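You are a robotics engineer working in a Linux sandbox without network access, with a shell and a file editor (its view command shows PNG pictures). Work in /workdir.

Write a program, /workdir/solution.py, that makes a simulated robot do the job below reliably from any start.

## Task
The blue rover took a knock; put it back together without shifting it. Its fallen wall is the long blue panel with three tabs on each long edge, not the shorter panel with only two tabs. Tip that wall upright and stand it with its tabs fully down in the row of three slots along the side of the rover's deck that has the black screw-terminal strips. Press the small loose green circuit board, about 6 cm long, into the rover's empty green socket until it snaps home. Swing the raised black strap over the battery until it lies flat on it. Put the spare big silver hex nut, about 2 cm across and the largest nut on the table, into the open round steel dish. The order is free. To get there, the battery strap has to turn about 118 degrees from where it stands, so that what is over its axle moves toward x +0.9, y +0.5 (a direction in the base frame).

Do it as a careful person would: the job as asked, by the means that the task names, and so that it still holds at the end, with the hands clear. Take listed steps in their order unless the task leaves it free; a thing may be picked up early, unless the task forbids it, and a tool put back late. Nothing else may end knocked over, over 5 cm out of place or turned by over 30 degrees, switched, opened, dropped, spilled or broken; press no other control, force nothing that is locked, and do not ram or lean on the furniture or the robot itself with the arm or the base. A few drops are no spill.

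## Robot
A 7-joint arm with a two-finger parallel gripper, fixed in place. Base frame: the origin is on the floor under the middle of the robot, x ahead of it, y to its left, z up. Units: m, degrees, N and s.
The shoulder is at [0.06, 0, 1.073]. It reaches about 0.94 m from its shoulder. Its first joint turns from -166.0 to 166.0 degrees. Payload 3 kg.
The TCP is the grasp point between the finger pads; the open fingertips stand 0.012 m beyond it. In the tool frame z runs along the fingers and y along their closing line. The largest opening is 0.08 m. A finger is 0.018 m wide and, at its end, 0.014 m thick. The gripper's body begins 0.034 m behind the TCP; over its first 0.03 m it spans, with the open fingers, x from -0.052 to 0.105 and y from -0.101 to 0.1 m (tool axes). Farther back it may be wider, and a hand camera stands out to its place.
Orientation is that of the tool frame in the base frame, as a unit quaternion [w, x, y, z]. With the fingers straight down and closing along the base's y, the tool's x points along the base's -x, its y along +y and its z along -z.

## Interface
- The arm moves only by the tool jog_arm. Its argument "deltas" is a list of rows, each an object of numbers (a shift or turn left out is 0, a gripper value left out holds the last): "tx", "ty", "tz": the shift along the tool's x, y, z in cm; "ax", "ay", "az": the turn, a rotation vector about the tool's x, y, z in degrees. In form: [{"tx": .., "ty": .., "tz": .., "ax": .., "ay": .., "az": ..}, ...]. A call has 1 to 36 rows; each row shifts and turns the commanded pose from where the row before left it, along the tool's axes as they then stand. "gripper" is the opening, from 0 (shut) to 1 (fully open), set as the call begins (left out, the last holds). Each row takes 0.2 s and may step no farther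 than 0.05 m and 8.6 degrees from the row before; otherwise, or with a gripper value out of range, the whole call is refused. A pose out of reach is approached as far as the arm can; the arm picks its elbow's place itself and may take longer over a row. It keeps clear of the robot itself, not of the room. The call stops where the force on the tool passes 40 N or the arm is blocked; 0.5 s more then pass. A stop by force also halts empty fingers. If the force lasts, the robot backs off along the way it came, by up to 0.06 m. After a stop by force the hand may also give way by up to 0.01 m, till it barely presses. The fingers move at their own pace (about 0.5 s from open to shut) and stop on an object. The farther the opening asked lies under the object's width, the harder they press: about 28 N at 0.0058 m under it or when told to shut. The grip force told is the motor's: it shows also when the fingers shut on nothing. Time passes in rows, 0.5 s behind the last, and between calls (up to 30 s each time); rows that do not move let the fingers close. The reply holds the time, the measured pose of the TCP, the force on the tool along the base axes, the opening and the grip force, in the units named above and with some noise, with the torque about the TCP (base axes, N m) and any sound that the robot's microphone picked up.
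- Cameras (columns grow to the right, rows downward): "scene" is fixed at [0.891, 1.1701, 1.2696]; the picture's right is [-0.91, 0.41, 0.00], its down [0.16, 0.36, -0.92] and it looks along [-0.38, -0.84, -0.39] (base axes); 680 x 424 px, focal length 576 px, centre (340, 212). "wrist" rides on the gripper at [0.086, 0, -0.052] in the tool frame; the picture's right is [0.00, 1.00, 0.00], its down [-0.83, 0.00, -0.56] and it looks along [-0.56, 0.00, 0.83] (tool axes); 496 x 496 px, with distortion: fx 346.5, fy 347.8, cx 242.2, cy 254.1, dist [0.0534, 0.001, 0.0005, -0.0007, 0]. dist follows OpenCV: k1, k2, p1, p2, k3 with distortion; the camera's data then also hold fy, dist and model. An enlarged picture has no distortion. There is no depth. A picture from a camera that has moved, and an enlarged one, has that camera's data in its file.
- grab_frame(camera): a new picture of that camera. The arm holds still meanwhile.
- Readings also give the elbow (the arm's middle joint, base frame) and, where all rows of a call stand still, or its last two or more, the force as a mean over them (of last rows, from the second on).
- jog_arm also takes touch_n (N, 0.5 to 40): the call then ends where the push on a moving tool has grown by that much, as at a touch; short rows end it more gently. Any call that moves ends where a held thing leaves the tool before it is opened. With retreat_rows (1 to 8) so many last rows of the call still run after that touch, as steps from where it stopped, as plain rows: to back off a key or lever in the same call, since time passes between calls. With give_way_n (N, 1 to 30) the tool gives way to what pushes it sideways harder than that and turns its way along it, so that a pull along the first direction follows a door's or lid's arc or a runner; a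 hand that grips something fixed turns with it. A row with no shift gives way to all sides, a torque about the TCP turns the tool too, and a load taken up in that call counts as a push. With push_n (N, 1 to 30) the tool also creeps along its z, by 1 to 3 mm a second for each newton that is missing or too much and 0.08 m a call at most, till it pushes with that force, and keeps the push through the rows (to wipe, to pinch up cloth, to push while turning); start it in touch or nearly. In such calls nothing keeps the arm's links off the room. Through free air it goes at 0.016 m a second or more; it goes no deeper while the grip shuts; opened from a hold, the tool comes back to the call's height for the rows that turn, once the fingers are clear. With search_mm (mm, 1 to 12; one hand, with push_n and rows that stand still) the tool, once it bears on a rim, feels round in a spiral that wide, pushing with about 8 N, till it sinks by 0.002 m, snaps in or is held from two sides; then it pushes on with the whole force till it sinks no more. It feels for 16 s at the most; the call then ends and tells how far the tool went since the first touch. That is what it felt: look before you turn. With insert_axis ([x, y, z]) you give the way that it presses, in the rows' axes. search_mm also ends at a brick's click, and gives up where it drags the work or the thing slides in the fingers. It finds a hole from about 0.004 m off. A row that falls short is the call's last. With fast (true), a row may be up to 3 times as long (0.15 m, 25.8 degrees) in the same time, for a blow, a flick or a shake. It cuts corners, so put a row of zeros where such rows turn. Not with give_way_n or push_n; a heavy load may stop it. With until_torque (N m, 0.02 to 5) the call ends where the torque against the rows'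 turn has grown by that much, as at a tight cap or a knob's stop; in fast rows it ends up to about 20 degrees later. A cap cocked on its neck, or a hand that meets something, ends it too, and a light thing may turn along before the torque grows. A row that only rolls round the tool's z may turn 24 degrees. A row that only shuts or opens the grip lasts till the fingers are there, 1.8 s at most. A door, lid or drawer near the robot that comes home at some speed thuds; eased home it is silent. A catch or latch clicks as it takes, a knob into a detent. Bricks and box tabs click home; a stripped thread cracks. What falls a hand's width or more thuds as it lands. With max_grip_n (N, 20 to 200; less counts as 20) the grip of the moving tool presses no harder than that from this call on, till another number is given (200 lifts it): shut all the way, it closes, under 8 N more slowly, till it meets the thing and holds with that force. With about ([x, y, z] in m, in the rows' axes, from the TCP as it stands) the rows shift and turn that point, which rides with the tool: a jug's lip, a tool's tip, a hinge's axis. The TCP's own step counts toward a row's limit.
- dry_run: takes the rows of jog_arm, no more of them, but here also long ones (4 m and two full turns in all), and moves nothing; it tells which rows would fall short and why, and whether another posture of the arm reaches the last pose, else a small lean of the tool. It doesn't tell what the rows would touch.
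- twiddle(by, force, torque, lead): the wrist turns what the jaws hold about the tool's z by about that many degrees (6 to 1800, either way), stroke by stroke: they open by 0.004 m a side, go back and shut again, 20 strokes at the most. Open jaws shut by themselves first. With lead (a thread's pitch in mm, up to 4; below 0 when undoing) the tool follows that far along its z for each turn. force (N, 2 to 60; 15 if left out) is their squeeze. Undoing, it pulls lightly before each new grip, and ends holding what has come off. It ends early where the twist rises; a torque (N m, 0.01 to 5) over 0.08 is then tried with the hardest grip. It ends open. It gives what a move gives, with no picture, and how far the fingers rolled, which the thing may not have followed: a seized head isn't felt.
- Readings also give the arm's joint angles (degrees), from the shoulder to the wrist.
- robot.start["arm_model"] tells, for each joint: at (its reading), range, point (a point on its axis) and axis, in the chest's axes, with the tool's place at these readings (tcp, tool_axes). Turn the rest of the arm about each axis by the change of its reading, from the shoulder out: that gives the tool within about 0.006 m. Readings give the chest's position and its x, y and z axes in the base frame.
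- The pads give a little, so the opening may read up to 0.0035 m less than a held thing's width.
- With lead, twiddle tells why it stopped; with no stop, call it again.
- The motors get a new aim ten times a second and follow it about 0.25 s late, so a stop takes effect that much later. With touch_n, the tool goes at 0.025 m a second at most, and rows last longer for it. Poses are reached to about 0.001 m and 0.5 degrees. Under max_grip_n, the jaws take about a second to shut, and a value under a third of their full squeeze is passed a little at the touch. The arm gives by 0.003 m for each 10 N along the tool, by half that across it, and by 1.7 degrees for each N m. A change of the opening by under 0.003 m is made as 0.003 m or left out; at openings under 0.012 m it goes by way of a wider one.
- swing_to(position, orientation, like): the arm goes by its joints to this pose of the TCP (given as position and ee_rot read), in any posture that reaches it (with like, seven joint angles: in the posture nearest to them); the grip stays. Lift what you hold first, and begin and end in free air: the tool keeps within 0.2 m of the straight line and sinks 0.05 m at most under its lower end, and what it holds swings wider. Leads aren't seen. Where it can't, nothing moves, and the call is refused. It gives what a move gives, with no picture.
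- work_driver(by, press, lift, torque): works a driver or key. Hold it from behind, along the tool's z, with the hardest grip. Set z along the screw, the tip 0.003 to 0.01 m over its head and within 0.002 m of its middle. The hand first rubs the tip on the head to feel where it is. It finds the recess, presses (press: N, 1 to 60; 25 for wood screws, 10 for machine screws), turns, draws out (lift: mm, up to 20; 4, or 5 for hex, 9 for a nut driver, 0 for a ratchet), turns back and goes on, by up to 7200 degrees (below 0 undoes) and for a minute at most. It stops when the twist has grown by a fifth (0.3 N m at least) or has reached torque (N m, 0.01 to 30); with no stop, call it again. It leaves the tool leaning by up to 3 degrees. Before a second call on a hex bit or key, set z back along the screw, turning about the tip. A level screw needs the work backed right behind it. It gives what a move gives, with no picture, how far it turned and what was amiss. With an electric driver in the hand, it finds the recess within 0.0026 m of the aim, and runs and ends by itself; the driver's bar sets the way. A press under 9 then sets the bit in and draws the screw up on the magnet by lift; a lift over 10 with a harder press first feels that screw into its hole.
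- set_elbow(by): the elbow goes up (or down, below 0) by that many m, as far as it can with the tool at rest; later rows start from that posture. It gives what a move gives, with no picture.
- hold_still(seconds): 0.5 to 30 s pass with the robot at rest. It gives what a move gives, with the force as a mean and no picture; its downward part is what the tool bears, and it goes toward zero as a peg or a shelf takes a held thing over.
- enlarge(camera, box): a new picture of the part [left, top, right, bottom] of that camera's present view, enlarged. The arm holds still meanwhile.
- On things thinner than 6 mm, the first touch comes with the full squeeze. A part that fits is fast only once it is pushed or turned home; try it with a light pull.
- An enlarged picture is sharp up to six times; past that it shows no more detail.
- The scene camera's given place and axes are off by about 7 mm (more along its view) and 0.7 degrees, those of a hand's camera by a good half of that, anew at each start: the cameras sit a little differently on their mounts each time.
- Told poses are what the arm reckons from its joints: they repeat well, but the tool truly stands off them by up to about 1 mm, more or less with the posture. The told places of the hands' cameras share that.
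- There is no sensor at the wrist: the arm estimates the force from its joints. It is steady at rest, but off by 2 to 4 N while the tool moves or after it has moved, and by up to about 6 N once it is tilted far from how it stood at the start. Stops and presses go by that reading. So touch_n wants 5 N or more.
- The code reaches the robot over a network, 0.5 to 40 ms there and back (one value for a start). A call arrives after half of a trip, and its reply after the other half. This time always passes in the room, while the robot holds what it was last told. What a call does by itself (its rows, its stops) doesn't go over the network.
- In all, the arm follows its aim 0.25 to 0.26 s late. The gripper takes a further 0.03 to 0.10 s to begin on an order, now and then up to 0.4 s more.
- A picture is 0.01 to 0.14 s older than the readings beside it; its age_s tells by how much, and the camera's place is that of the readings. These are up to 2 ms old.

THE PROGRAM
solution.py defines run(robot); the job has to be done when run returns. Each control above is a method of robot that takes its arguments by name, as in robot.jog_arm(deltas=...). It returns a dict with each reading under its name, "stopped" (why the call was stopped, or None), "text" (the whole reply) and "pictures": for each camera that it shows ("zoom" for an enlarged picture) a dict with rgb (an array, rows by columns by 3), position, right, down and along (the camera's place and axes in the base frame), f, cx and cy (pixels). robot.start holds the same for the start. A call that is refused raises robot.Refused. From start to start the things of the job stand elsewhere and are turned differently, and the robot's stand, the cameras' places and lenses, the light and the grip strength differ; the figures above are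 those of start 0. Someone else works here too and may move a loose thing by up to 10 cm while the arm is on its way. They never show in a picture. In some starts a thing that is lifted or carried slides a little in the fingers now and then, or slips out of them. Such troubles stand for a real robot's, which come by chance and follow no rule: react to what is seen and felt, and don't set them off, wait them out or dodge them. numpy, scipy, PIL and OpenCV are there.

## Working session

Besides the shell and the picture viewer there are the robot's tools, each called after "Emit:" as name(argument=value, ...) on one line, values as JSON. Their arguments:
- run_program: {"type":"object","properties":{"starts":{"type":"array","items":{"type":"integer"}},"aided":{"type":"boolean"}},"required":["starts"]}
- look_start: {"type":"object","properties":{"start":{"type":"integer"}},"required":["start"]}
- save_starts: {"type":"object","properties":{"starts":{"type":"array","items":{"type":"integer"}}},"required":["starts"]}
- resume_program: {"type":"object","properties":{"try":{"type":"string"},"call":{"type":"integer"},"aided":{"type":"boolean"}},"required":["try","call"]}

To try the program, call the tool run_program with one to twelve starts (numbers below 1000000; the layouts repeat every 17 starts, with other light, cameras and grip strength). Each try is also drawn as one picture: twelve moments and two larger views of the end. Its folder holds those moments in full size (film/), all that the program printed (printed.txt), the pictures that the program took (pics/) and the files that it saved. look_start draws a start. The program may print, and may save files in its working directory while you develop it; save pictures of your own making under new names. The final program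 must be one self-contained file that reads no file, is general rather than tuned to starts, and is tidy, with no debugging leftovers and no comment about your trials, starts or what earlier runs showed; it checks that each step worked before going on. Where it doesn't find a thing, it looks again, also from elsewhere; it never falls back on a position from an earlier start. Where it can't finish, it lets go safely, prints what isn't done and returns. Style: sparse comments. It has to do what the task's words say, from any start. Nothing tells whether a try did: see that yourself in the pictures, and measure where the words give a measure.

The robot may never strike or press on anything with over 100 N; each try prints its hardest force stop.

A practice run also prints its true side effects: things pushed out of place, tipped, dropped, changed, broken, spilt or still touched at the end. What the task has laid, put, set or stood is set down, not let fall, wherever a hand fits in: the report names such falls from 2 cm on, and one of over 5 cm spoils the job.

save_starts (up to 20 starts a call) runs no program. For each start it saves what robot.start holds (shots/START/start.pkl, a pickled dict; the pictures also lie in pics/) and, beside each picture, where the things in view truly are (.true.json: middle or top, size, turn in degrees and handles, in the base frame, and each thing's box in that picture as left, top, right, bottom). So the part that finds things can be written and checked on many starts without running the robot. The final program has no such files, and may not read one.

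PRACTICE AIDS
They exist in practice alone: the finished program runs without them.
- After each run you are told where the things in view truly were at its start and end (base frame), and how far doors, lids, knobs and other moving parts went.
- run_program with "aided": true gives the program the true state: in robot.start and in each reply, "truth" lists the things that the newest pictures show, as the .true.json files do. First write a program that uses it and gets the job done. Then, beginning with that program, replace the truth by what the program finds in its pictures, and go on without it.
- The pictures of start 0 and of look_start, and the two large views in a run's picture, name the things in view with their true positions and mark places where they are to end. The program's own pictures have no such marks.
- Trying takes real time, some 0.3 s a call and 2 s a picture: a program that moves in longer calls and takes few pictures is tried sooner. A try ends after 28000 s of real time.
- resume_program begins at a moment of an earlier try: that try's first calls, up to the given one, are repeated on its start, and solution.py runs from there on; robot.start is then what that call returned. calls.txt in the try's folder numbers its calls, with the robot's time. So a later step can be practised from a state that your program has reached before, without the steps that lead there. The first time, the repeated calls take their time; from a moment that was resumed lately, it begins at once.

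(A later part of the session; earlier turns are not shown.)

Emit:
run_program(starts=[1,2,3,4,5])

```text
start 1: the program ran to its end; ended at 268 s after 195 calls; force stops 0; side effects: none; picture: runs/022_start1/film.png
truly, at the start (base frame, m): slotted wall panel middle [0.269, 0.518, 0.746], turned -60.0 degrees; far deck slots top [0.508, 0.282, 0.812], turned 120.0 degrees; rover chassis middle [0.574, 0.429, 0.805], turned 120.0 degrees; battery strap middle [0.61, 0.269, 0.88], turned to 120.0 degrees (shut -3.0, open 170.0); nut middle [0.403, 0.615, 0.744], turned 135.0 degrees; steel parts dish middle [0.332, 0.709, 0.752], turned 137.0 degrees; motor nut middle [0.573, 0.241, 0.827], turned 120.0 degrees; motor nut middle [0.595, 0.254, 0.827], turned 120.0 degrees; motor nut middle [0.587, 0.214, 0.827], turned 120.0 degrees; rover battery middle [0.636, 0.307, 0.839], turned 120.0 degrees; motor nut middle [0.611, 0.226, 0.827], turned 120.0 degrees
truly, at the end (base frame, m): slotted wall panel middle [0.512, 0.276, 0.849], turned 120.0 degrees; far deck slots top [0.508, 0.282, 0.812], turned 120.0 degrees; rover chassis middle [0.574, 0.429, 0.805], turned 120.0 degrees; battery strap middle [0.651, 0.293, 0.852], turned to -0.4 degrees (shut -3.0, open 170.0); nut middle [0.332, 0.711, 0.751], turned 135.0 degrees; steel parts dish middle [0.332, 0.71, 0.752], turned 137.0 degrees; motor nut middle [0.595, 0.254, 0.827], turned 120.0 degrees; motor nut middle [0.611, 0.226, 0.827], turned 120.0 degrees; rover battery middle [0.636, 0.307, 0.839], turned 120.0 degrees; controller module middle [0.64, 0.411, 0.849], turned 120.0 degrees; timber stand middle [0.63, 0.321, 0.776], turned 120.0 degrees; balance wire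 middle [0.693, 0.156, 0.798]; motor nut middle [0.724, 0.289, 0.827], turned 120.0 degrees; balance wire middle [0.696, 0.157, 0.799]; balance wire middle [0.698, 0.158, 0.798]; balance wire middle [0.701, 0.16, 0.798]
truly, parts that move: battery strap turns from -3 (shut) to 170 (open) degrees: 120 at the start, -0.4 to 120 on the way, -0.4 at the end; drive wheel turns from 0 (shut) to 360 (open) degrees: 0 at the start, 0 to 0 on the way, 0 at the end; test button slides from 0 (shut) to 1 (open) mm: -0 at the start, -0 to -0 on the way, -0 at the end; brass wool slides from 0 (shut) to 11 (open) mm: -0 at the start, -0 to -0 on the way, -0 at the end; work lamp switch slides from 0 (shut) to 8 (open) mm: 8 at the start, 8 to 8 on the way, 8 at the end; glue gun trigger slides from 0 (shut) to 8 (open) mm: -0 at the start, -0 to -0 on the way, -0 at the end; reverse switch slides from 0 (shut) to 3 (open) mm: 0 at the start, 0 to 0 on the way, 0 at the end; light switch slides from 0 (shut) to 3 (open) mm: 0 at the start, 0 to 0 on the way, 0 at the end

start 2: the program ran to its end; ended at 270 s after 195 calls; force stops 0; side effects: none; picture: runs/022_start2/film.png
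truly, at the start (base frame, m): slotted wall panel middle [0.198, 0.518, 0.746], turned -60.0 degrees; rover chassis middle [0.504, 0.429, 0.805], turned 120.0 degrees; battery strap middle [0.54, 0.269, 0.88], turned to 120.0 degrees (shut -3.0, open 170.0); nut middle [0.332, 0.615, 0.744], turned 135.0 degrees; steel parts dish middle [0.283, 0.72, 0.752], turned -36.0 degrees; motor nut middle [0.517, 0.214, 0.827], turned 120.0 degrees; motor nut middle [0.503, 0.241, 0.827], turned 120.0 degrees; motor nut middle [0.54, 0.226, 0.827], turned 120.0 degrees; motor nut middle [0.524, 0.254, 0.827], turned 120.0 degrees; drive wheel middle [0.484, 0.212, 0.778], turned to 0.0 degrees (shut 0.0, open 360.0); balance board middle [0.59, 0.032, 0.744], turned 135.0 degrees; balance wire middle [0.622, 0.156, 0.798]; balance wire middle [0.625, 0.157, 0.799]; balance wire middle [0.627, 0.158, 0.798]; balance wire middle [0.63, 0.16, 0.798]; balance board lead middle [0.624, 0.003, 0.746]
truly, at the end (base frame, m): slotted wall panel middle [0.441, 0.276, 0.849], turned 120.0 degrees; far deck slots top [0.438, 0.282, 0.812], turned 120.0 degrees; rover chassis middle [0.504, 0.429, 0.805], turned 120.0 degrees; battery strap middle [0.58, 0.293, 0.852], turned to -0.4 degrees (shut -3.0, open 170.0); nut middle [0.282, 0.719, 0.751], turned 135.0 degrees; steel parts dish middle [0.283, 0.72, 0.752], turned -36.0 degrees; motor nut middle [0.524, 0.254, 0.827], turned 120.0 degrees; motor nut middle [0.54, 0.226, 0.827], turned 120.0 degrees; rover battery middle [0.565, 0.307, 0.839], turned 120.0 degrees; controller module middle [0.57, 0.411, 0.849], turned 121.0 degrees; timber stand middle [0.559, 0.321, 0.776], turned 120.0 degrees; motor nut middle [0.653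, 0.289, 0.827], turned 120.0 degrees; balance wire middle [0.622, 0.156, 0.798]; balance wire middle [0.625, 0.157, 0.799]; balance wire middle [0.627, 0.158, 0.798]; balance wire middle [0.63, 0.16, 0.798]
truly, parts that move: battery strap turns from -3 (shut) to 170 (open) degrees: 120 at the start, -0.4 to 120 on the way, -0.4 at the end; drive wheel turns from 0 (shut) to 360 (open) degrees: 0 at the start, 0 to 0 on the way, 0 at the end; test button slides from 0 (shut) to 1 (open) mm: -0 at the start, -0 to -0 on the way, -0 at the end; brass wool slides from 0 (shut) to 11 (open) mm: -0 at the start, -0 to -0 on the way, -0 at the end; work lamp switch slides from 0 (shut) to 8 (open) mm: 8 at the start, 8 to 8 on the way, 8 at the end; reverse switch slides from 0 (shut) to 3 (open) mm: 0 at the start, 0 to 0 on the way, 0 at the end; light switch slides from 0 (shut) to 3 (open) mm: 0 at the start, 0 to 0 on the way, 0 at the end
T: there is no way to the wall [122. 424. 218.]

start 3: the program ran to its end; ended at 267 s after 192 calls; force stops 0; side effects: none; picture: runs/022_start3/film.png
truly, at the start (base frame, m): slotted wall panel middle [0.269, 0.447, 0.746], turned -60.0 degrees; far deck slots top [0.508, 0.211, 0.812], turned 120.0 degrees; rover chassis middle [0.574, 0.358, 0.805], turned 120.0 degrees; battery strap middle [0.61, 0.198, 0.88], turned to 120.0 degrees (shut -3.0, open 170.0); nut middle [0.403, 0.544, 0.744], turned 135.0 degrees; steel parts dish middle [0.359, 0.651, 0.752], turned -41.0 degrees; work lamp switch middle [0.113, 0.515, 0.774], slid to 0.008 (shut 0.0, open 0.008); alcohol pad tin middle [0.184, 0.651, 0.749], turned 135.0 degrees; work lamp cord middle [0.077, 0.63, 0.754]; work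 lamp plug middle [-0.002, 0.641, 0.782], turned 135.0 degrees; brass wool middle [0.17, 0.735, 0.76], slid to -0.0 (shut 0.0, open 0.011); brass wool pot middle [0.17, 0.735, 0.752], turned 135.0 degrees; nail brush middle [0.297, 0.735, 0.757], turned -155.0 degrees; soldering station plug middle [-0.076, 0.716, 0.782], turned 135.0 degrees; controller module middle [0.446, 0.474, 0.742], turned 135.0 degrees; wire offcut middle [0.379, 0.716, 0.741], turned -116.0 degrees
truly, at the end (base frame, m): slotted wall panel middle [0.512, 0.205, 0.849], turned 120.0 degrees; far deck slots top [0.508, 0.211, 0.812], turned 120.0 degrees; rover chassis middle [0.575, 0.358, 0.805], turned 120.0 degrees; battery strap middle [0.651, 0.222, 0.852], turned to -0.4 degrees (shut -3.0, open 170.0); nut middle [0.358, 0.651, 0.751], turned 134.0 degrees; steel parts dish middle [0.357, 0.652, 0.752], turned -42.0 degrees; motor nut middle [0.595, 0.183, 0.827], turned 120.0 degrees; motor nut middle [0.611, 0.155, 0.827], turned 120.0 degrees; rover battery middle [0.636, 0.236, 0.839], turned 120.0 degrees; controller module middle [0.641, 0.341, 0.849], turned 121.0 degrees; timber stand middle [0.63, 0.251, 0.776], turned 120.0 degrees; motor nut middle [0.724, 0.218, 0.827], turned 120.0 degrees; balance wire middle [0.693, 0.085, 0.798]; balance wire middle [0.696, 0.086, 0.799]; balance wire middle [0.698, 0.088, 0.798]; balance wire middle [0.701, 0.089, 0.798]
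truly, parts that move: battery strap turns from -3 (shut) to 170 (open) degrees: 120 at the start, -0.4 to 120 on the way, -0.4 at the end; work lamp switch slides from 0 (shut) to 8 (open) mm: 8 at the start, 8 to 8 on the way, 8 at the end; brass wool slides from 0 (shut) to 11 (open) mm: -0 at the start, -0 to -0 on the way, -0 at the end; drive wheel turns from 0 (shut) to 360 (open) degrees: 0 at the start, 0 to 0 on the way, 0 at the end; drive wheel turns from 0 (shut) to 360 (open) degrees: 0 at the start, 0 to 0 on the way, 0 at the end; drive wheel turns from 0 (shut) to 360 (open) degrees: 0 at the start, 0 to 0 on the way, 0 at the end; test button slides from 0 (shut) to 1 (open) mm: -0 at the start, -0 to -0 on the way, -0 at the end; reverse switch slides from 0 (shut) to 3 (open) mm: 0 at the start, 0 to 0 on the way, 0 at the end

start 4: the program ran to its end; ended at 607 s after 556 calls; force stops 1, the hardest at 46 N; side effects: none; picture: runs/022_start4/film.png
truly, at the start (base frame, m): slotted wall panel middle [0.269, 0.447, 0.746], turned -60.0 degrees; rover chassis middle [0.574, 0.358, 0.805], turned 120.0 degrees; battery strap middle [0.61, 0.198, 0.88], turned to 120.0 degrees (shut -3.0, open 170.0); nut middle [0.403, 0.544, 0.744], turned 135.0 degrees; steel parts dish middle [0.324, 0.622, 0.752], turned 137.0 degrees; motor nut middle [0.587, 0.143, 0.827], turned 120.0 degrees; motor nut middle [0.611, 0.155, 0.827], turned 120.0 degrees; motor nut middle [0.573, 0.17, 0.827], turned 120.0 degrees; motor nut middle [0.595, 0.183, 0.827], turned 120.0 degrees; drive wheel middle [0.555, 0.142, 0.778], turned to 0.0 degrees (shut 0.0, open 360.0); balance wire middle [0.693, 0.085, 0.798]; balance wire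 middle [0.696, 0.086, 0.799]; balance wire middle [0.698, 0.088, 0.798]; balance wire middle [0.701, 0.089, 0.798]; rover battery middle [0.636, 0.236, 0.839], turned 120.0 degrees; balance board middle [0.661, -0.039, 0.744], turned 135.0 degrees
truly, at the end (base frame, m): slotted wall panel middle [0.389, 0.416, 0.809], turned -59.0 degrees; far deck slots top [0.517, 0.202, 0.812], turned 123.0 degrees; rover chassis middle [0.575, 0.352, 0.805], turned 123.0 degrees; battery strap middle [0.659, 0.221, 0.852], turned to -0.4 degrees (shut -3.0, open 170.0); nut middle [0.323, 0.622, 0.751], turned 135.0 degrees; steel parts dish middle [0.324, 0.622, 0.752], turned 137.0 degrees; motor nut middle [0.599, 0.139, 0.827], turned 123.0 degrees; motor nut middle [0.584, 0.164, 0.827], turned 123.0 degrees; drive wheel middle [0.567, 0.135, 0.778], turned to 0.0 degrees (shut 0.0, open 360.0); rover battery middle [0.643, 0.234, 0.839], turned 123.0 degrees; balance wire middle [0.697, 0.082, 0.799]; balance wire middle [0.7, 0.083, 0.8]; balance wire middle [0.702, 0.085, 0.799]; balance wire middle [0.705, 0.086, 0.799]; balance board middle [0.661, -0.039, 0.744], turned 135.0 degrees
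truly, parts that move: battery strap turns from -3 (shut) to 170 (open) degrees: 120 at the start, -0.4 to 120 on the way, -0.4 at the end; drive wheel turns from 0 (shut) to 360 (open) degrees: 0 at the start, 0 to 0 on the way, 0 at the end; test button slides from 0 (shut) to 1 (open) mm: -0 at the start, -0 to -0 on the way, -0 at the end; brass wool slides from 0 (shut) to 11 (open) mm: -0 at the start, -0 to -0 on the way, -0 at the end; work lamp switch slides from 0 (shut) to 8 (open) mm: 8 at the start, 8 to 8 on the way, 8 at the end; reverse switch slides from 0 (shut) to 3 (open) mm: 0 at the start, 0 to 0 on the way, 0 at the end; light switch slides from 0 (shut) to 3 (open) mm: 0 at the start, 0 to 0 on the way, 0 at the end; glue gun trigger slides from 0 (shut) to 8 (open) mm: -0 at the start, -0 to -0 on the way, -0 at the end
T: the wall has left its place [-140.  331.  -18.]
T: the tabs do not go into the slots [-2. -3. 72.]
T: the rover was not where it had been [ 87.  10. 260.]
T: the wall was not found [-200.  -89.  224.]
T: the wall was not found [-200.  -90.  225.]
T: the wall was not found [-200.  -90.  223.]
T: the wall was not found [-199.  -89.  224.]
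T: the wall was not found [-199.  -90.  223.]
Not done, the wall is not in its slots: the wall was not found

start 5: the program ran to its end; ended at 265 s after 190 calls; force stops 0; side effects: none; picture: runs/022_start5/film.png
truly, at the start (base frame, m): slotted wall panel middle [0.234, 0.482, 0.746], turned -60.0 degrees; rover chassis middle [0.539, 0.393, 0.805], turned 120.0 degrees; battery strap middle [0.575, 0.234, 0.88], turned to 120.0 degrees (shut -3.0, open 170.0); nut middle [0.368, 0.58, 0.744], turned 135.0 degrees; steel parts dish middle [0.32, 0.685, 0.752], turned 142.0 degrees; motor nut middle [0.552, 0.179, 0.827], turned 120.0 degrees; motor nut middle [0.538, 0.205, 0.827], turned 120.0 degrees; motor nut middle [0.575, 0.19, 0.827], turned 120.0 degrees; motor nut middle [0.559, 0.219, 0.827], turned 120.0 degrees; drive wheel middle [0.52, 0.177, 0.778], turned to 0.0 degrees (shut 0.0, open 360.0); balance wire middle [0.657, 0.121, 0.798]; balance wire middle [0.66, 0.121, 0.799]; balance board middle [0.626, -0.004, 0.744], turned 135.0 degrees; balance wire middle [0.663, 0.123, 0.798]; balance wire middle [0.665, 0.124, 0.798]; balance board lead middle [0.66, -0.032, 0.746]
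truly, at the end (base frame, m): slotted wall panel middle [0.476, 0.241, 0.849], turned 121.0 degrees; far deck slots top [0.473, 0.246, 0.812], turned 120.0 degrees; rover chassis middle [0.539, 0.394, 0.805], turned 120.0 degrees; battery strap middle [0.616, 0.257, 0.852], turned to -0.4 degrees (shut -3.0, open 170.0); nut middle [0.321, 0.685, 0.751], turned 135.0 degrees; steel parts dish middle [0.32, 0.685, 0.752], turned 142.0 degrees; motor nut middle [0.559, 0.219, 0.827], turned 120.0 degrees; motor nut middle [0.575, 0.19, 0.827], turned 120.0 degrees; rover battery middle [0.6, 0.271, 0.839], turned 120.0 degrees; controller module middle [0.605, 0.376, 0.849], turned 120.0 degrees; timber stand middle [0.595, 0.286, 0.776], turned 120.0 degrees; motor nut middle [0.688, 0.253, 0.827], turned 120.0 degrees; balance wire middle [0.657, 0.121, 0.798]; balance wire middle [0.66, 0.121, 0.799]; balance wire middle [0.663, 0.123, 0.798]; balance wire middle [0.665, 0.124, 0.798]
truly, parts that move: battery strap turns from -3 (shut) to 170 (open) degrees: 120 at the start, -0.4 to 120 on the way, -0.4 at the end; drive wheel turns from 0 (shut) to 360 (open) degrees: 0 at the start, 0 to 0 on the way, 0 at the end; test button slides from 0 (shut) to 1 (open) mm: -0 at the start, -0 to -0 on the way, -0 at the end; work lamp switch slides from 0 (shut) to 8 (open) mm: 8 at the start, 8 to 8 on the way, 8 at the end; brass wool slides from 0 (shut) to 11 (open) mm: -0 at the start, -0 to -0 on the way, -0 at the end; reverse switch slides from 0 (shut) to 3 (open) mm: 0 at the start, 0 to 0 on the way, 0 at the end; light switch slides from 0 (shut) to 3 (open) mm: 0 at the start, 0 to 0 on the way, 0 at the end
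```

```bash
cd /workdir && wc -l src/* && cat src/a_geom.py src/b_models.py
```

```text
   88 src/a_geom.py
  104 src/b_models.py
  274 src/c_vision.py
  138 src/d_arm.py
  381 src/e_job.py
  985 total
"""Mends the rover: shuts its strap, stows the spare nut, seats the board and stands the wall.

Lengths are in mm and angles in degrees; only the robot's own calls use other units.
"""
from contextlib import suppress

import cv2
import numpy as np
from scipy.ndimage import gaussian_filter1d
from scipy.optimize import least_squares
from scipy.spatial.transform import Rotation


class Trouble(Exception):
    """A step did not go as it should."""


# ---------------------------------------------------------------- geometry

UP = np.array([0.0, 0.0, 1.0])


class Pose:
    def __init__(self, position=(0, 0, 0), axes=np.eye(3)):
        self.p, self.R = np.array(position, float), np.array(axes, float)

    def __call__(self, points):
        return np.asarray(points, float) @ self.R.T + self.p

    def __matmul__(self, other):
        return Pose(self(other.p), self.R @ other.R)

    def __add__(self, shift):
        return Pose(self.p + shift, self.R)

    def inverse(self):
        return Pose(-self.p @ self.R, self.R.T)

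    def nudged(self, x=0, y=0, z=0, rx=0, ry=0, rz=0):
        """Shifted along and turned about its own axes."""
        return self @ Pose((x, y, z), Rotation.from_rotvec([rx, ry, rz], degrees=True).as_matrix())

    @property
    def yaw(self):
        return bearing(self.R[:, 0])

    @property
    def tilt(self):
        return np.degrees(np.arccos(min(1, abs(self.R[2, 2]))))

    @property
    def twist(self):
        return Rotation.from_matrix(self.R).as_rotvec(degrees=True)


def level(position, yaw):
    return Pose(position).nudged(rz=yaw)


def bearing(vector):
    return np.degrees(np.arctan2(vector[1], vector[0]))


def wrap(angle):
    return (angle + 180) % 360 - 180


def apart(a, b):
    return np.linalg.norm(np.subtract(a, b)[..., :2], axis=-1)


def cross2(a, b):
    return a[..., 0] * b[..., 1] - a[..., 1] * b[..., 0]


def box(x0, x1, y0, y1):
    return np.array([(x0, y0), (x1, y0), (x1, y1), (x0, y1)], float)


def polygon(radius, sides):
    angles = 2 * np.pi * (np.arange(sides) + 0.5) / sides
    return radius * np.c_[np.cos(angles), np.sin(angles)]


def lattice(*ticks):
    return np.stack(np.meshgrid(*ticks), -1).reshape(-1, len(ticks))


# ---------------------------------------------------------------- shapes of the parts

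# An edge is a row of (point, direction, kind); what its kind names lies to the left of its direction.
BLUE, GREEN, LIGHT, DARK, LINE, ANY = range(6)


def segment(start, end, kind, step):
    start, end = np.array(start, float), np.array(end, float)
    length = np.linalg.norm(end - start)
    count = max(1, round(length / step))
    points = start + np.outer((np.arange(count) + 0.5) / count, end - start)
    return np.c_[points, np.tile((end - start) / length, (count, 1)), np.full(count, kind)]


def outline(corners, height, kind, step):
    ring = np.c_[corners, np.full(len(corners), height)]
    return np.vstack([segment(a, b, kind, step) for a, b in zip(ring, np.roll(ring, -1, 0))])


class Prism:
    """A flat part: its outline runs anticlockwise in xy, and z goes from -half to half."""

    def __init__(self, corners, half, kind, step, face=np.zeros((0, 7))):
        self.corners, self.half, self.face = np.array(corners, float), half, face
        self.edges = np.vstack([outline(self.corners, z, kind, step) for z in (-half, half)]
                               + [segment((*c, -half), (*c, half), kind, step) for c in self.corners])

    def blocks(self, eye, through):
        rays = through - eye
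        slab = np.sort((np.array([-self.half, self.half]) - eye[2]) / (rays[:, 2:] + 1e-9)).clip(0)
        sides, offsets = np.roll(self.corners, -1, 0) - self.corners, self.corners - eye[:2]
        det = cross2(rays[:, None], sides) + 1e-9
        depth, along = cross2(offsets, sides) / det, cross2(offsets, rays[:, None]) / det
        crossed = (along >= 0) & (along < 1) & (depth > slab[:, :1])
        return (crossed.sum(1) % 2 == 1) | (crossed & (depth < slab[:, 1:])).any(1)

    def __call__(self, eye):
        """The silhouette from the eye, with the marks on the upper face if that shows."""
        edges = self.edges.copy()
        side = np.cross(edges[:, 3:6], edges[:, :3] - eye)
        side *= 0.05 / (np.linalg.norm(side, axis=1, keepdims=True) + 1e-9)
        left, right = self.blocks(eye, edges[:, :3] + side), self.blocks(eye, edges[:, :3] - side)
        edges[right, 3:6] *= -1
        return np.vstack([edges[left != right], self.face[:len(self.face) * int(eye[2] > self.half)]])


# Rover axes: origin on the deck in the middle slot, x into the deck, y along the row of slots.
BENCH_HEIGHT, DECK_HEIGHT, SHEET = 740.0, 85.0, 12.7
DECK_MIDDLE, DECK_SIZE = np.array([128.5, -8.5, 0.0]), (283, 291)
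SLOTS = np.vstack([segment(start, end, BLUE, 1)
                   for y0, y1 in ((-87.8, -52.6), (-19.8, 19.5), (53.1, 86.4))
                   for start, end in (((5, y0, 0), (-6, y0, 0)), ((-6.8, y0, 0), (-6.8, y1, 0)),
                                      ((-6, y1, 0), (5, y1, 0)))])
DECK_MARKS = np.vstack([
    outline([(8, -127.6), (242.5, -128.3), (243.2, 109.8), (7.2, 111.7)], 0, LINE, 4),
    outline(box(102.15, 143.2, -51.3, 28.1), 27.4, LIGHT, 2),
    segment((165.9, 10, 22.7), (165.9, 70, 22.7), LIGHT, 1.5),
    segment((192.2, 70, 22.7), (192.2, 10, 22.7), LIGHT, 1.5),
])
SEAT = Pose((179.1, 45.4, 23.7)).nudged(rz=-90)
STRAP_AXLE = np.array([97.0, -63.0, 28.0])


def rover_edges(eye):
    slots = SLOTS.copy()
    wall_shows = (np.cross(slots[:, 3:6], UP) * (eye - slots[:, :3])).sum(1) > 0
    slots[wall_shows, 6] = LIGHT
    return np.vstack([slots, DECK_MARKS])


# Wall axes: x along it, y from the tabs that go into the slots toward its top.
WALL = Prism([
    (-125, -23.3), (-92.5, -23.3), (-92.5, -36.2), (-60.5, -36.2), (-60.5, -23.3), (-25.7, -23.3),
    (-25.7, -36.2), (12, -36.2), (12, -23.3), (46.3, -23.3), (46.3, -36.2), (80, -36.2), (80, -23.3),
    (121.5, -23.3), (121.5, -9.7), (119, -9.7), (119, 14), (130.2, 14), (130.2, 25), (92.8, 25),
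    (92.8, 36.5), (62.5, 36.5), (62.5, 25), (24.8, 25), (24.8, 36.5), (-11.8, 36.5), (-11.8, 25),
    (-50.3, 25), (-50.3, 36.5), (-80.3, 36.5), (-80.3, 25), (-117.7, 25), (-117.7, 13.5), (-131, 13.5),
    (-131, -9.5), (-125, -9.5)], SHEET / 2, BLUE, 2)
WALL_HOME = Pose((-0.1, -6.8, 23.3), [(0, 0, -1), (-1, 0, 0), (0, 1, 0)])

# Board axes: x toward its USB socket. The marks are its chip, its shield and that socket.
BOARD = Prism(box(-26.3, 26.3, -10.3, 10.3), 0.8, GREEN, 1, np.vstack([
    segment((-18.8, 4.5, 1.5), (-12.9, 4.5, 1.5), GREEN, 0.5),
    segment((-12.9, -4.5, 1.5), (-18.8, -4.5, 1.5), GREEN, 0.5),
    outline(box(-9.4, 0.4, -4.7, 4.5)[::-1], 3.1, GREEN, 1),
    segment((20.9, 3.8, 3.4), (25.5, 3.8, 3.4), GREEN, 0.5),
    segment((25.5, -4.3, 3.4), (20.9, -4.3, 3.4), GREEN, 0.5),
    segment((20.9, -4, 3.4), (20.9, 1, 3.4), GREEN, 0.5),
]))

SHIELD, SHIELD_WIDTH = np.array([-4.5, 0.0, 0.8]), 9.4

NUT_FLATS, NUT_HEIGHT, NUT_BORE = 16.9, 8.0, 4.3
NUT = Prism(polygon(NUT_FLATS / 3 ** 0.5, 6), NUT_HEIGHT / 2 - 0.7, ANY, 1,
            outline(polygon(NUT_BORE, 20), NUT_HEIGHT / 2, ANY, 1))

DISH_RADIUS, DISH_HEIGHT, DISH_FLOOR = 44.5, 23.0, 7.0
DISH_RINGS = np.vstack([outline(polygon(DISH_RADIUS, 90), DISH_HEIGHT, ANY, 3), outline(polygon(30.5, 30), DISH_FLOOR, ANY, 6)])


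def dish_edges(eye):
    return DISH_RINGS
```

```bash
cd /workdir && cat src/c_vision.py
```

```text
# ---------------------------------------------------------------- pictures

EDGE_CONTRAST = np.array([0.12, 0.1, 0.12, 0.05, 0.12, 0.05])


def told_place(picture):
    axes = np.array([picture['right'], picture['down'], picture['along']]).T
    return Pose(1000 * np.array(picture['position']), Rotation.from_matrix(axes).as_matrix())


class View:
    def __init__(self, picture, camera, gap=None):
        self.camera, self.gap = camera, gap
        self.focal = np.array([picture['f'], picture.get('fy', picture['f'])])
        self.centre = np.array([picture['cx'], picture['cy']]) - 0.5
        self.dist = picture.get('dist', [0] * 5)
        self.size = np.array(picture['rgb'].shape[1::-1])
        self.rgb = np.float32(picture['rgb'])

    def project(self, points, camera=None):
        q = (camera or self.camera).inverse()(points)
        x, y = (q[:, :2] / q[:, 2:].clip(1)).T
        k1, k2, p1, p2, k3 = self.dist
        rr = x * x + y * y
        gain = 1 + rr * (k1 + rr * (k2 + rr * k3))
        bent = np.c_[x * gain + 2 * p1 * x * y + p2 * (rr + 2 * x * x),
                     y * gain + 2 * p2 * x * y + p1 * (rr + 2 * y * y)]
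        return bent * self.focal + self.centre

    def shows(self, points):
        """Which points lie in the picture and clear of the fingers."""
        pixels, (x, y, z) = self.project(points), self.camera.inverse()(points).T
        inside = (z > 10) & (pixels > 3).all(1) & (pixels < self.size - 4).all(1)
        if self.gap is not None:
            inside &= (y < 0.265 * z) | (abs(x) < z * (self.gap - 4) / 210)
        return inside

    def sample(self, pixels, blur=0):
        rgb = cv2.GaussianBlur(self.rgb, (0, 0), blur) if blur > 0.5 else self.rgb
        return cv2.remap(rgb, np.float32(pixels), None, cv2.INTER_LINEAR, borderMode=cv2.BORDER_REPLICATE)

    def pixels_per_mm(self, points):
        return self.focal[0] / self.camera.inverse()(points)[..., 2].clip(10)

    def cast(self, pixels, plane):
        """Where the pixels of an enlarged picture meet the plane, in its axes."""
        eye = plane.inverse() @ self.camera
        rays = np.c_[(pixels - self.centre) / self.focal, np.ones(len(pixels))] @ eye.R.T
        return eye.p - rays * eye.p[2] / rays[:, 2:]

    def plan(self, middle, half, cell):
        """The picture laid onto the level plane through middle: (points, colours, what is in view)."""
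        ticks = np.arange(-half, half + cell / 2, cell)
        points, shape = lattice(ticks, ticks, [0]) + middle, (len(ticks), len(ticks))
        blur = 0.4 * cell * self.pixels_per_mm(middle)
        rgb = self.sample(self.project(points).reshape(*shape, 2), blur)
        return points.reshape(*shape, 3), rgb, self.shows(points).reshape(shape)

    def match(self, shape, pose, reach):
        """Seeks each edge of the shape in the picture, up to reach to either side of where it should be."""
        edges = shape(pose.inverse()(self.camera.p))
        edges = edges[self.shows(pose(edges[:, :3]))]
        if not len(edges):
            return np.zeros((0, 9))
        points, kind, rows = edges[:, :3], edges[:, 6].astype(int), np.arange(len(edges))
        pixels, scale = self.project(pose(points)), self.pixels_per_mm(pose(points))
        tangent = self.project(pose(points + 0.1 * edges[:, 3:6])) - pixels
        tangent /= np.linalg.norm(tangent, axis=1, keepdims=True) + 1e-9
        left = tangent[:, ::-1] * [1, -1]
        span = int(np.clip(reach * np.median(scale), 3, 70))
        steps = np.arange(-span - 8, span + 9)
        across = pixels[:, None] + steps[:, None] * left[:, None]
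        profile = np.mean([self.sample(across + k * tangent[:, None]) for k in range(-2, 3)], 0)
        r, g, b = np.moveaxis(profile + [0, 10, 10], 2, 0)
        slope = 3.5 * gaussian_filter1d(np.dstack([-r / b, -r / g, np.log(g + 10)]), 1.2, axis=1, order=1)
        stroke = np.clip(0.7 * np.median(scale), 1, 4)
        ridge = -3 * stroke ** 2 * gaussian_filter1d(r, stroke, order=2) / b.mean(1, keepdims=True)
        answer = np.dstack([slope, -slope[..., 2], ridge, abs(slope[..., 2])])[rows, :, kind] / EDGE_CONTRAST[kind, None]
        best = (answer * np.exp(-(steps / span) ** 2) * (abs(steps) <= span)).argmax(1)
        found = answer[rows, best] > 1
        # Colour ratios tell which edge it is; the plain gradient tells where it lies without bias.
        sharp = np.linalg.norm(gaussian_filter1d(profile, 1, axis=1, order=1), axis=2)
        sharp = np.where(kind[:, None] == LINE, ridge, sharp)
        for _ in range(3):
            best += np.argmax([sharp[rows, best + k] for k in (-1, 0, 1)], 0) - 1
        before, at, after = (sharp[rows, best + k] for k in (-1, 0, 1))
        offset = steps[best] + (0.5 * (before - after) / np.minimum(before - 2 * at + after, -1e-6)).clip(-1, 1)
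        return np.c_[points, pixels + offset[:, None] * left, left, scale, found]


def misses(view, marks, pose, camera=None):
    return ((view.project(pose(marks[:, :3]), camera) - marks[:, 3:5]) * marks[:, 5:7]).sum(1)


def fit(views, shape, pose, slack, reaches, mount_slack=(0,) * 6):
    """Moves the shape onto its edges in the views, each way by about its slack.

    Returns its pose and the correction to the camera's mount, which is also applied to the views."""
    slack, mount = np.r_[slack, mount_slack], Pose()
    basis = np.eye(12)[slack > 0]
    for reach in reaches:
        marks = [view.match(shape, pose, reach) for view in views]
        found, scale = np.vstack(marks)[:, 8], np.vstack(marks)[:, 7]

        def errors(x):
            return np.concatenate([misses(v, m, pose.nudged(*x[:6]), v.camera.nudged(*x[6:]))
                                   for v, m in zip(views, marks)])

        start, noise = errors(np.zeros(12)), np.maximum(0.8, 0.3 * reach * scale)
        jacobian = np.stack([(errors(0.01 * b) - start) / 0.01 for b in basis], 1)
        step = np.zeros(len(basis))
        for spread in (4, 2, 1.5, 1, 1, 1):
            weight = found / noise ** 2 / (1 + ((start + jacobian @ step) / (spread * noise)) ** 2) ** 2
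            step = -np.linalg.solve(jacobian.T * weight @ jacobian + np.diag((basis @ slack) ** -2.0),
                                    jacobian.T * weight @ start)
        step = step @ basis
        pose, mount = pose.nudged(*step[:6]), mount.nudged(*step[6:])
        for view in views:
            view.camera = view.camera.nudged(*step[6:])
    return pose, mount


def agreement(views, shape, pose, within=0.6):
    """The share of the shape's edges in view that the pictures bear out."""
    hits = []
    for view in views:
        marks = view.match(shape, pose, 2 * within)
        hits += list((abs(misses(view, marks, pose)) < np.maximum(1, within * marks[:, 7])) * marks[:, 8])
    return np.mean(hits) if len(hits) > 25 else 0.0


def sliding(pose, shift, turn):
    """The slack of a thing that rests on a level top."""
    upright = abs(pose.R[2]).round()
    return np.r_[shift * (1 - upright), turn * upright]


def best_fit(views, shape, guesses, reaches, within, slack=None):
    poses = [fit(views, shape, guess, slack or sliding(guess, reaches[0], 5), reaches)[0] for guess in guesses]
    return max(((agreement(views, shape, pose, within), pose) for pose in poses),
               key=lambda pair: pair[0], default=(0.0, None))


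def peaks(score, count, radius, least):
    score = score.copy()
    for _ in range(count):
        row, column = np.unravel_index(score.argmax(), score.shape)
        if score[row, column] < least:
            return
        yield row, column
        cv2.circle(score, (int(column), int(row)), int(radius), -1, -1)


def tint(rgb, kind):
    r, g, b = np.moveaxis(np.log(rgb + 20), -1, 0)
    return ((b - r - 0.15) / 0.4 if kind == BLUE else (g - np.maximum(r, b) - 0.05) / 0.12).clip(0, 1)


def find_patches(view, middle, half, kind, size, least, count=3):
    """Level poses of oblong patches of a colour, the likeliest first."""
    cell, border = max(size) / 40, max(6, min(size) / 6)
    points, rgb, shown = view.plan(middle, half, cell)
    colour = tint(rgb, kind) * shown
    ticks = np.arange(-34, 35) * cell
    yaws, scores = np.arange(0, 180, 4), []
    for yaw in yaws:
        local = level((0, 0, 0), -yaw)(lattice(ticks, ticks, [0]))[:, :2]
        outside = (abs(local) - np.divide(size, 2)).max(1).reshape(len(ticks), -1)
        inner, rim = (0.5 - outside / cell).clip(0, 1), (outside > cell) & (outside < cell + border)
        scores.append(cv2.filter2D(colour, -1, inner / inner.sum() - rim / rim.sum(), borderType=cv2.BORDER_CONSTANT))
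    scores = np.array(scores)
    return [level(points[at], yaws[scores[:, at[0], at[1]].argmax()])
            for at in peaks(scores.max(0), count, 28, least)]


def find_rings(view, middle, half, radii, least, count):
    """Middles of round things with edges at these radii, the likeliest first."""
    cell = max(radii) / 12 if max(radii) < 20 else max(radii) / 30
    points, rgb, shown = view.plan(middle, half, cell)
    dx, dy = (cv2.Sobel(np.log(rgb[..., 1] + 20), cv2.CV_32F, *order, scale=0.25) for order in ((1, 0), (0, 1)))
    power = (dx * dx + dy * dy + 0.06 ** 2) / (shown + 1e-9)
    ticks = np.arange(-int(max(radii) / cell) - 3, int(max(radii) / cell) + 4)
    x, y = np.meshgrid(ticks, ticks)
    ring = sum(np.exp(-(np.hypot(x, y) - radius / cell) ** 2) for radius in radii)
    angle = 2 * np.arctan2(y, x)
    score = (cv2.filter2D(np.float32((dx * dx - dy * dy) / power), -1, ring * np.cos(angle) / ring.sum())
             + cv2.filter2D(np.float32(2 * dx * dy / power), -1, ring * np.sin(angle) / ring.sum()))
    return [points[at] for at in peaks(score, count, max(radii) / cell, least)]


def features(view):
    grey = cv2.cvtColor(np.uint8(255 * (view.rgb / 255) ** 0.6), cv2.COLOR_RGB2GRAY)
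    spots, keys = cv2.SIFT_create(contrastThreshold=0.02).detectAndCompute(grey, None)
    if len(spots) < 2:
        return np.zeros((0, 2)), np.zeros((0, 128), np.float32)
    return cv2.KeyPoint_convert(spots) - 0.25, keys


class Print:
    """The markings of a flat face, learnt from one picture so that it can be found among clutter."""

    def __init__(self, view, pose, height, half_size):
        pixels, keys = features(view)
        points = view.cast(pixels, pose.nudged(z=height)) + height * UP
        inside = (abs(points[:, :2]) < half_size).all(1)
        self.points, self.keys = points[inside], keys[inside]

    def pairs(self, view):
        pixels, keys = features(view)
        matches = [pair[0] for pair in cv2.BFMatcher().knnMatch(self.keys, keys, k=2)
                   if pair and pair[0].distance < 0.8 * pair[1].distance]
        points, pixels = self.points[[m.queryIdx for m in matches]], pixels[[m.trainIdx for m in matches]]
        if len(matches) >= 10:
            mapping, good = cv2.estimateAffine2D(np.float32(points[:, :2]), pixels, ransacReprojThreshold=7)
            if good.sum() >= 10 and np.linalg.det(mapping[:, :2]) < -3:
                return view, points[good[:, 0] > 0], pixels[good[:, 0] > 0]
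        return None

    def find(self, views, height):
        """The face's pose, if it shows in the views; it lies roughly level at about that height."""
        found = [pairs for pairs in map(self.pairs, views) if pairs]
        if not found:
            return None
        view, points, pixels = found[0]
        seen = view.cast(pixels, Pose(height * UP))
        turn = ((seen - seen.mean(0))[:, :2] @ [1, 1j] * ((points - points.mean(0))[:, :2] @ [1, -1j])).sum()
        start = level(seen.mean(0) + height * UP, np.angle(turn, deg=True)).nudged(*-points.mean(0))

        def errors(x):
            return np.concatenate([(view.project(start.nudged(*x)(points)) - pixels).ravel()
                                   for view, points, pixels in found] + [x[3:5] / 10])

        return start.nudged(*least_squares(errors, np.zeros(6), loss='soft_l1').x)


class Part:
    """A loose thing: its shape, and how to guess at its poses in a picture of a level top."""

    def __init__(self, name, shape, guess, radius, reaches, within, least):
        self.name, self.shape, self.guess, self.radius = name, shape, guess, radius
        self.reaches, self.within, self.least = reaches, within, least
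        self.pose = self.view = self.width = None
        self.blocked = 0

    def confirm(self, views, guesses, slack=None):
        """Takes on the pose that fits best, if it fits well."""
        score, pose = best_fit(views, self.shape, guesses, self.reaches, self.within, slack)
        if score >= self.least:
            self.pose, self.view = pose, views[0]
        return score >= self.least


def guess_wall(view, middle, half):
    lying = find_patches(view, middle + UP * 8, half, BLUE, (255, 62), 0.4, 2)
    standing = find_patches(view, middle + UP * 42, half, BLUE, (250, 18), 0.4, 1)
    return [[patch.nudged(z=sink, rz=yaw).nudged(rx=roll + flip) for yaw in (0, 180) for flip in (0, 180)]
            for patches, sink, roll in ((lying, SHEET / 2 - 8, 0), (standing, -5.7, 90)) for patch in patches]


def guess_board(view, middle, half):
    return [[patch.nudged(rz=yaw) for yaw in (0, 180)]
            for patch in find_patches(view, middle + UP * BOARD.half, half, GREEN, (52, 21), 0.25, 3)]


def guess_nut(view, middle, half):
    return [[level(point - 2 * UP, yaw) for yaw in range(0, 60, 10)]
            for point in find_rings(view, middle + 6 * UP, half, (9, NUT_BORE), 0.12, 4)]


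def guess_dish(view, middle, half):
    return [[Pose(point - DISH_HEIGHT * UP)]
            for point in find_rings(view, middle + DISH_HEIGHT * UP, half, (DISH_RADIUS,), 0.15, 3)]
```

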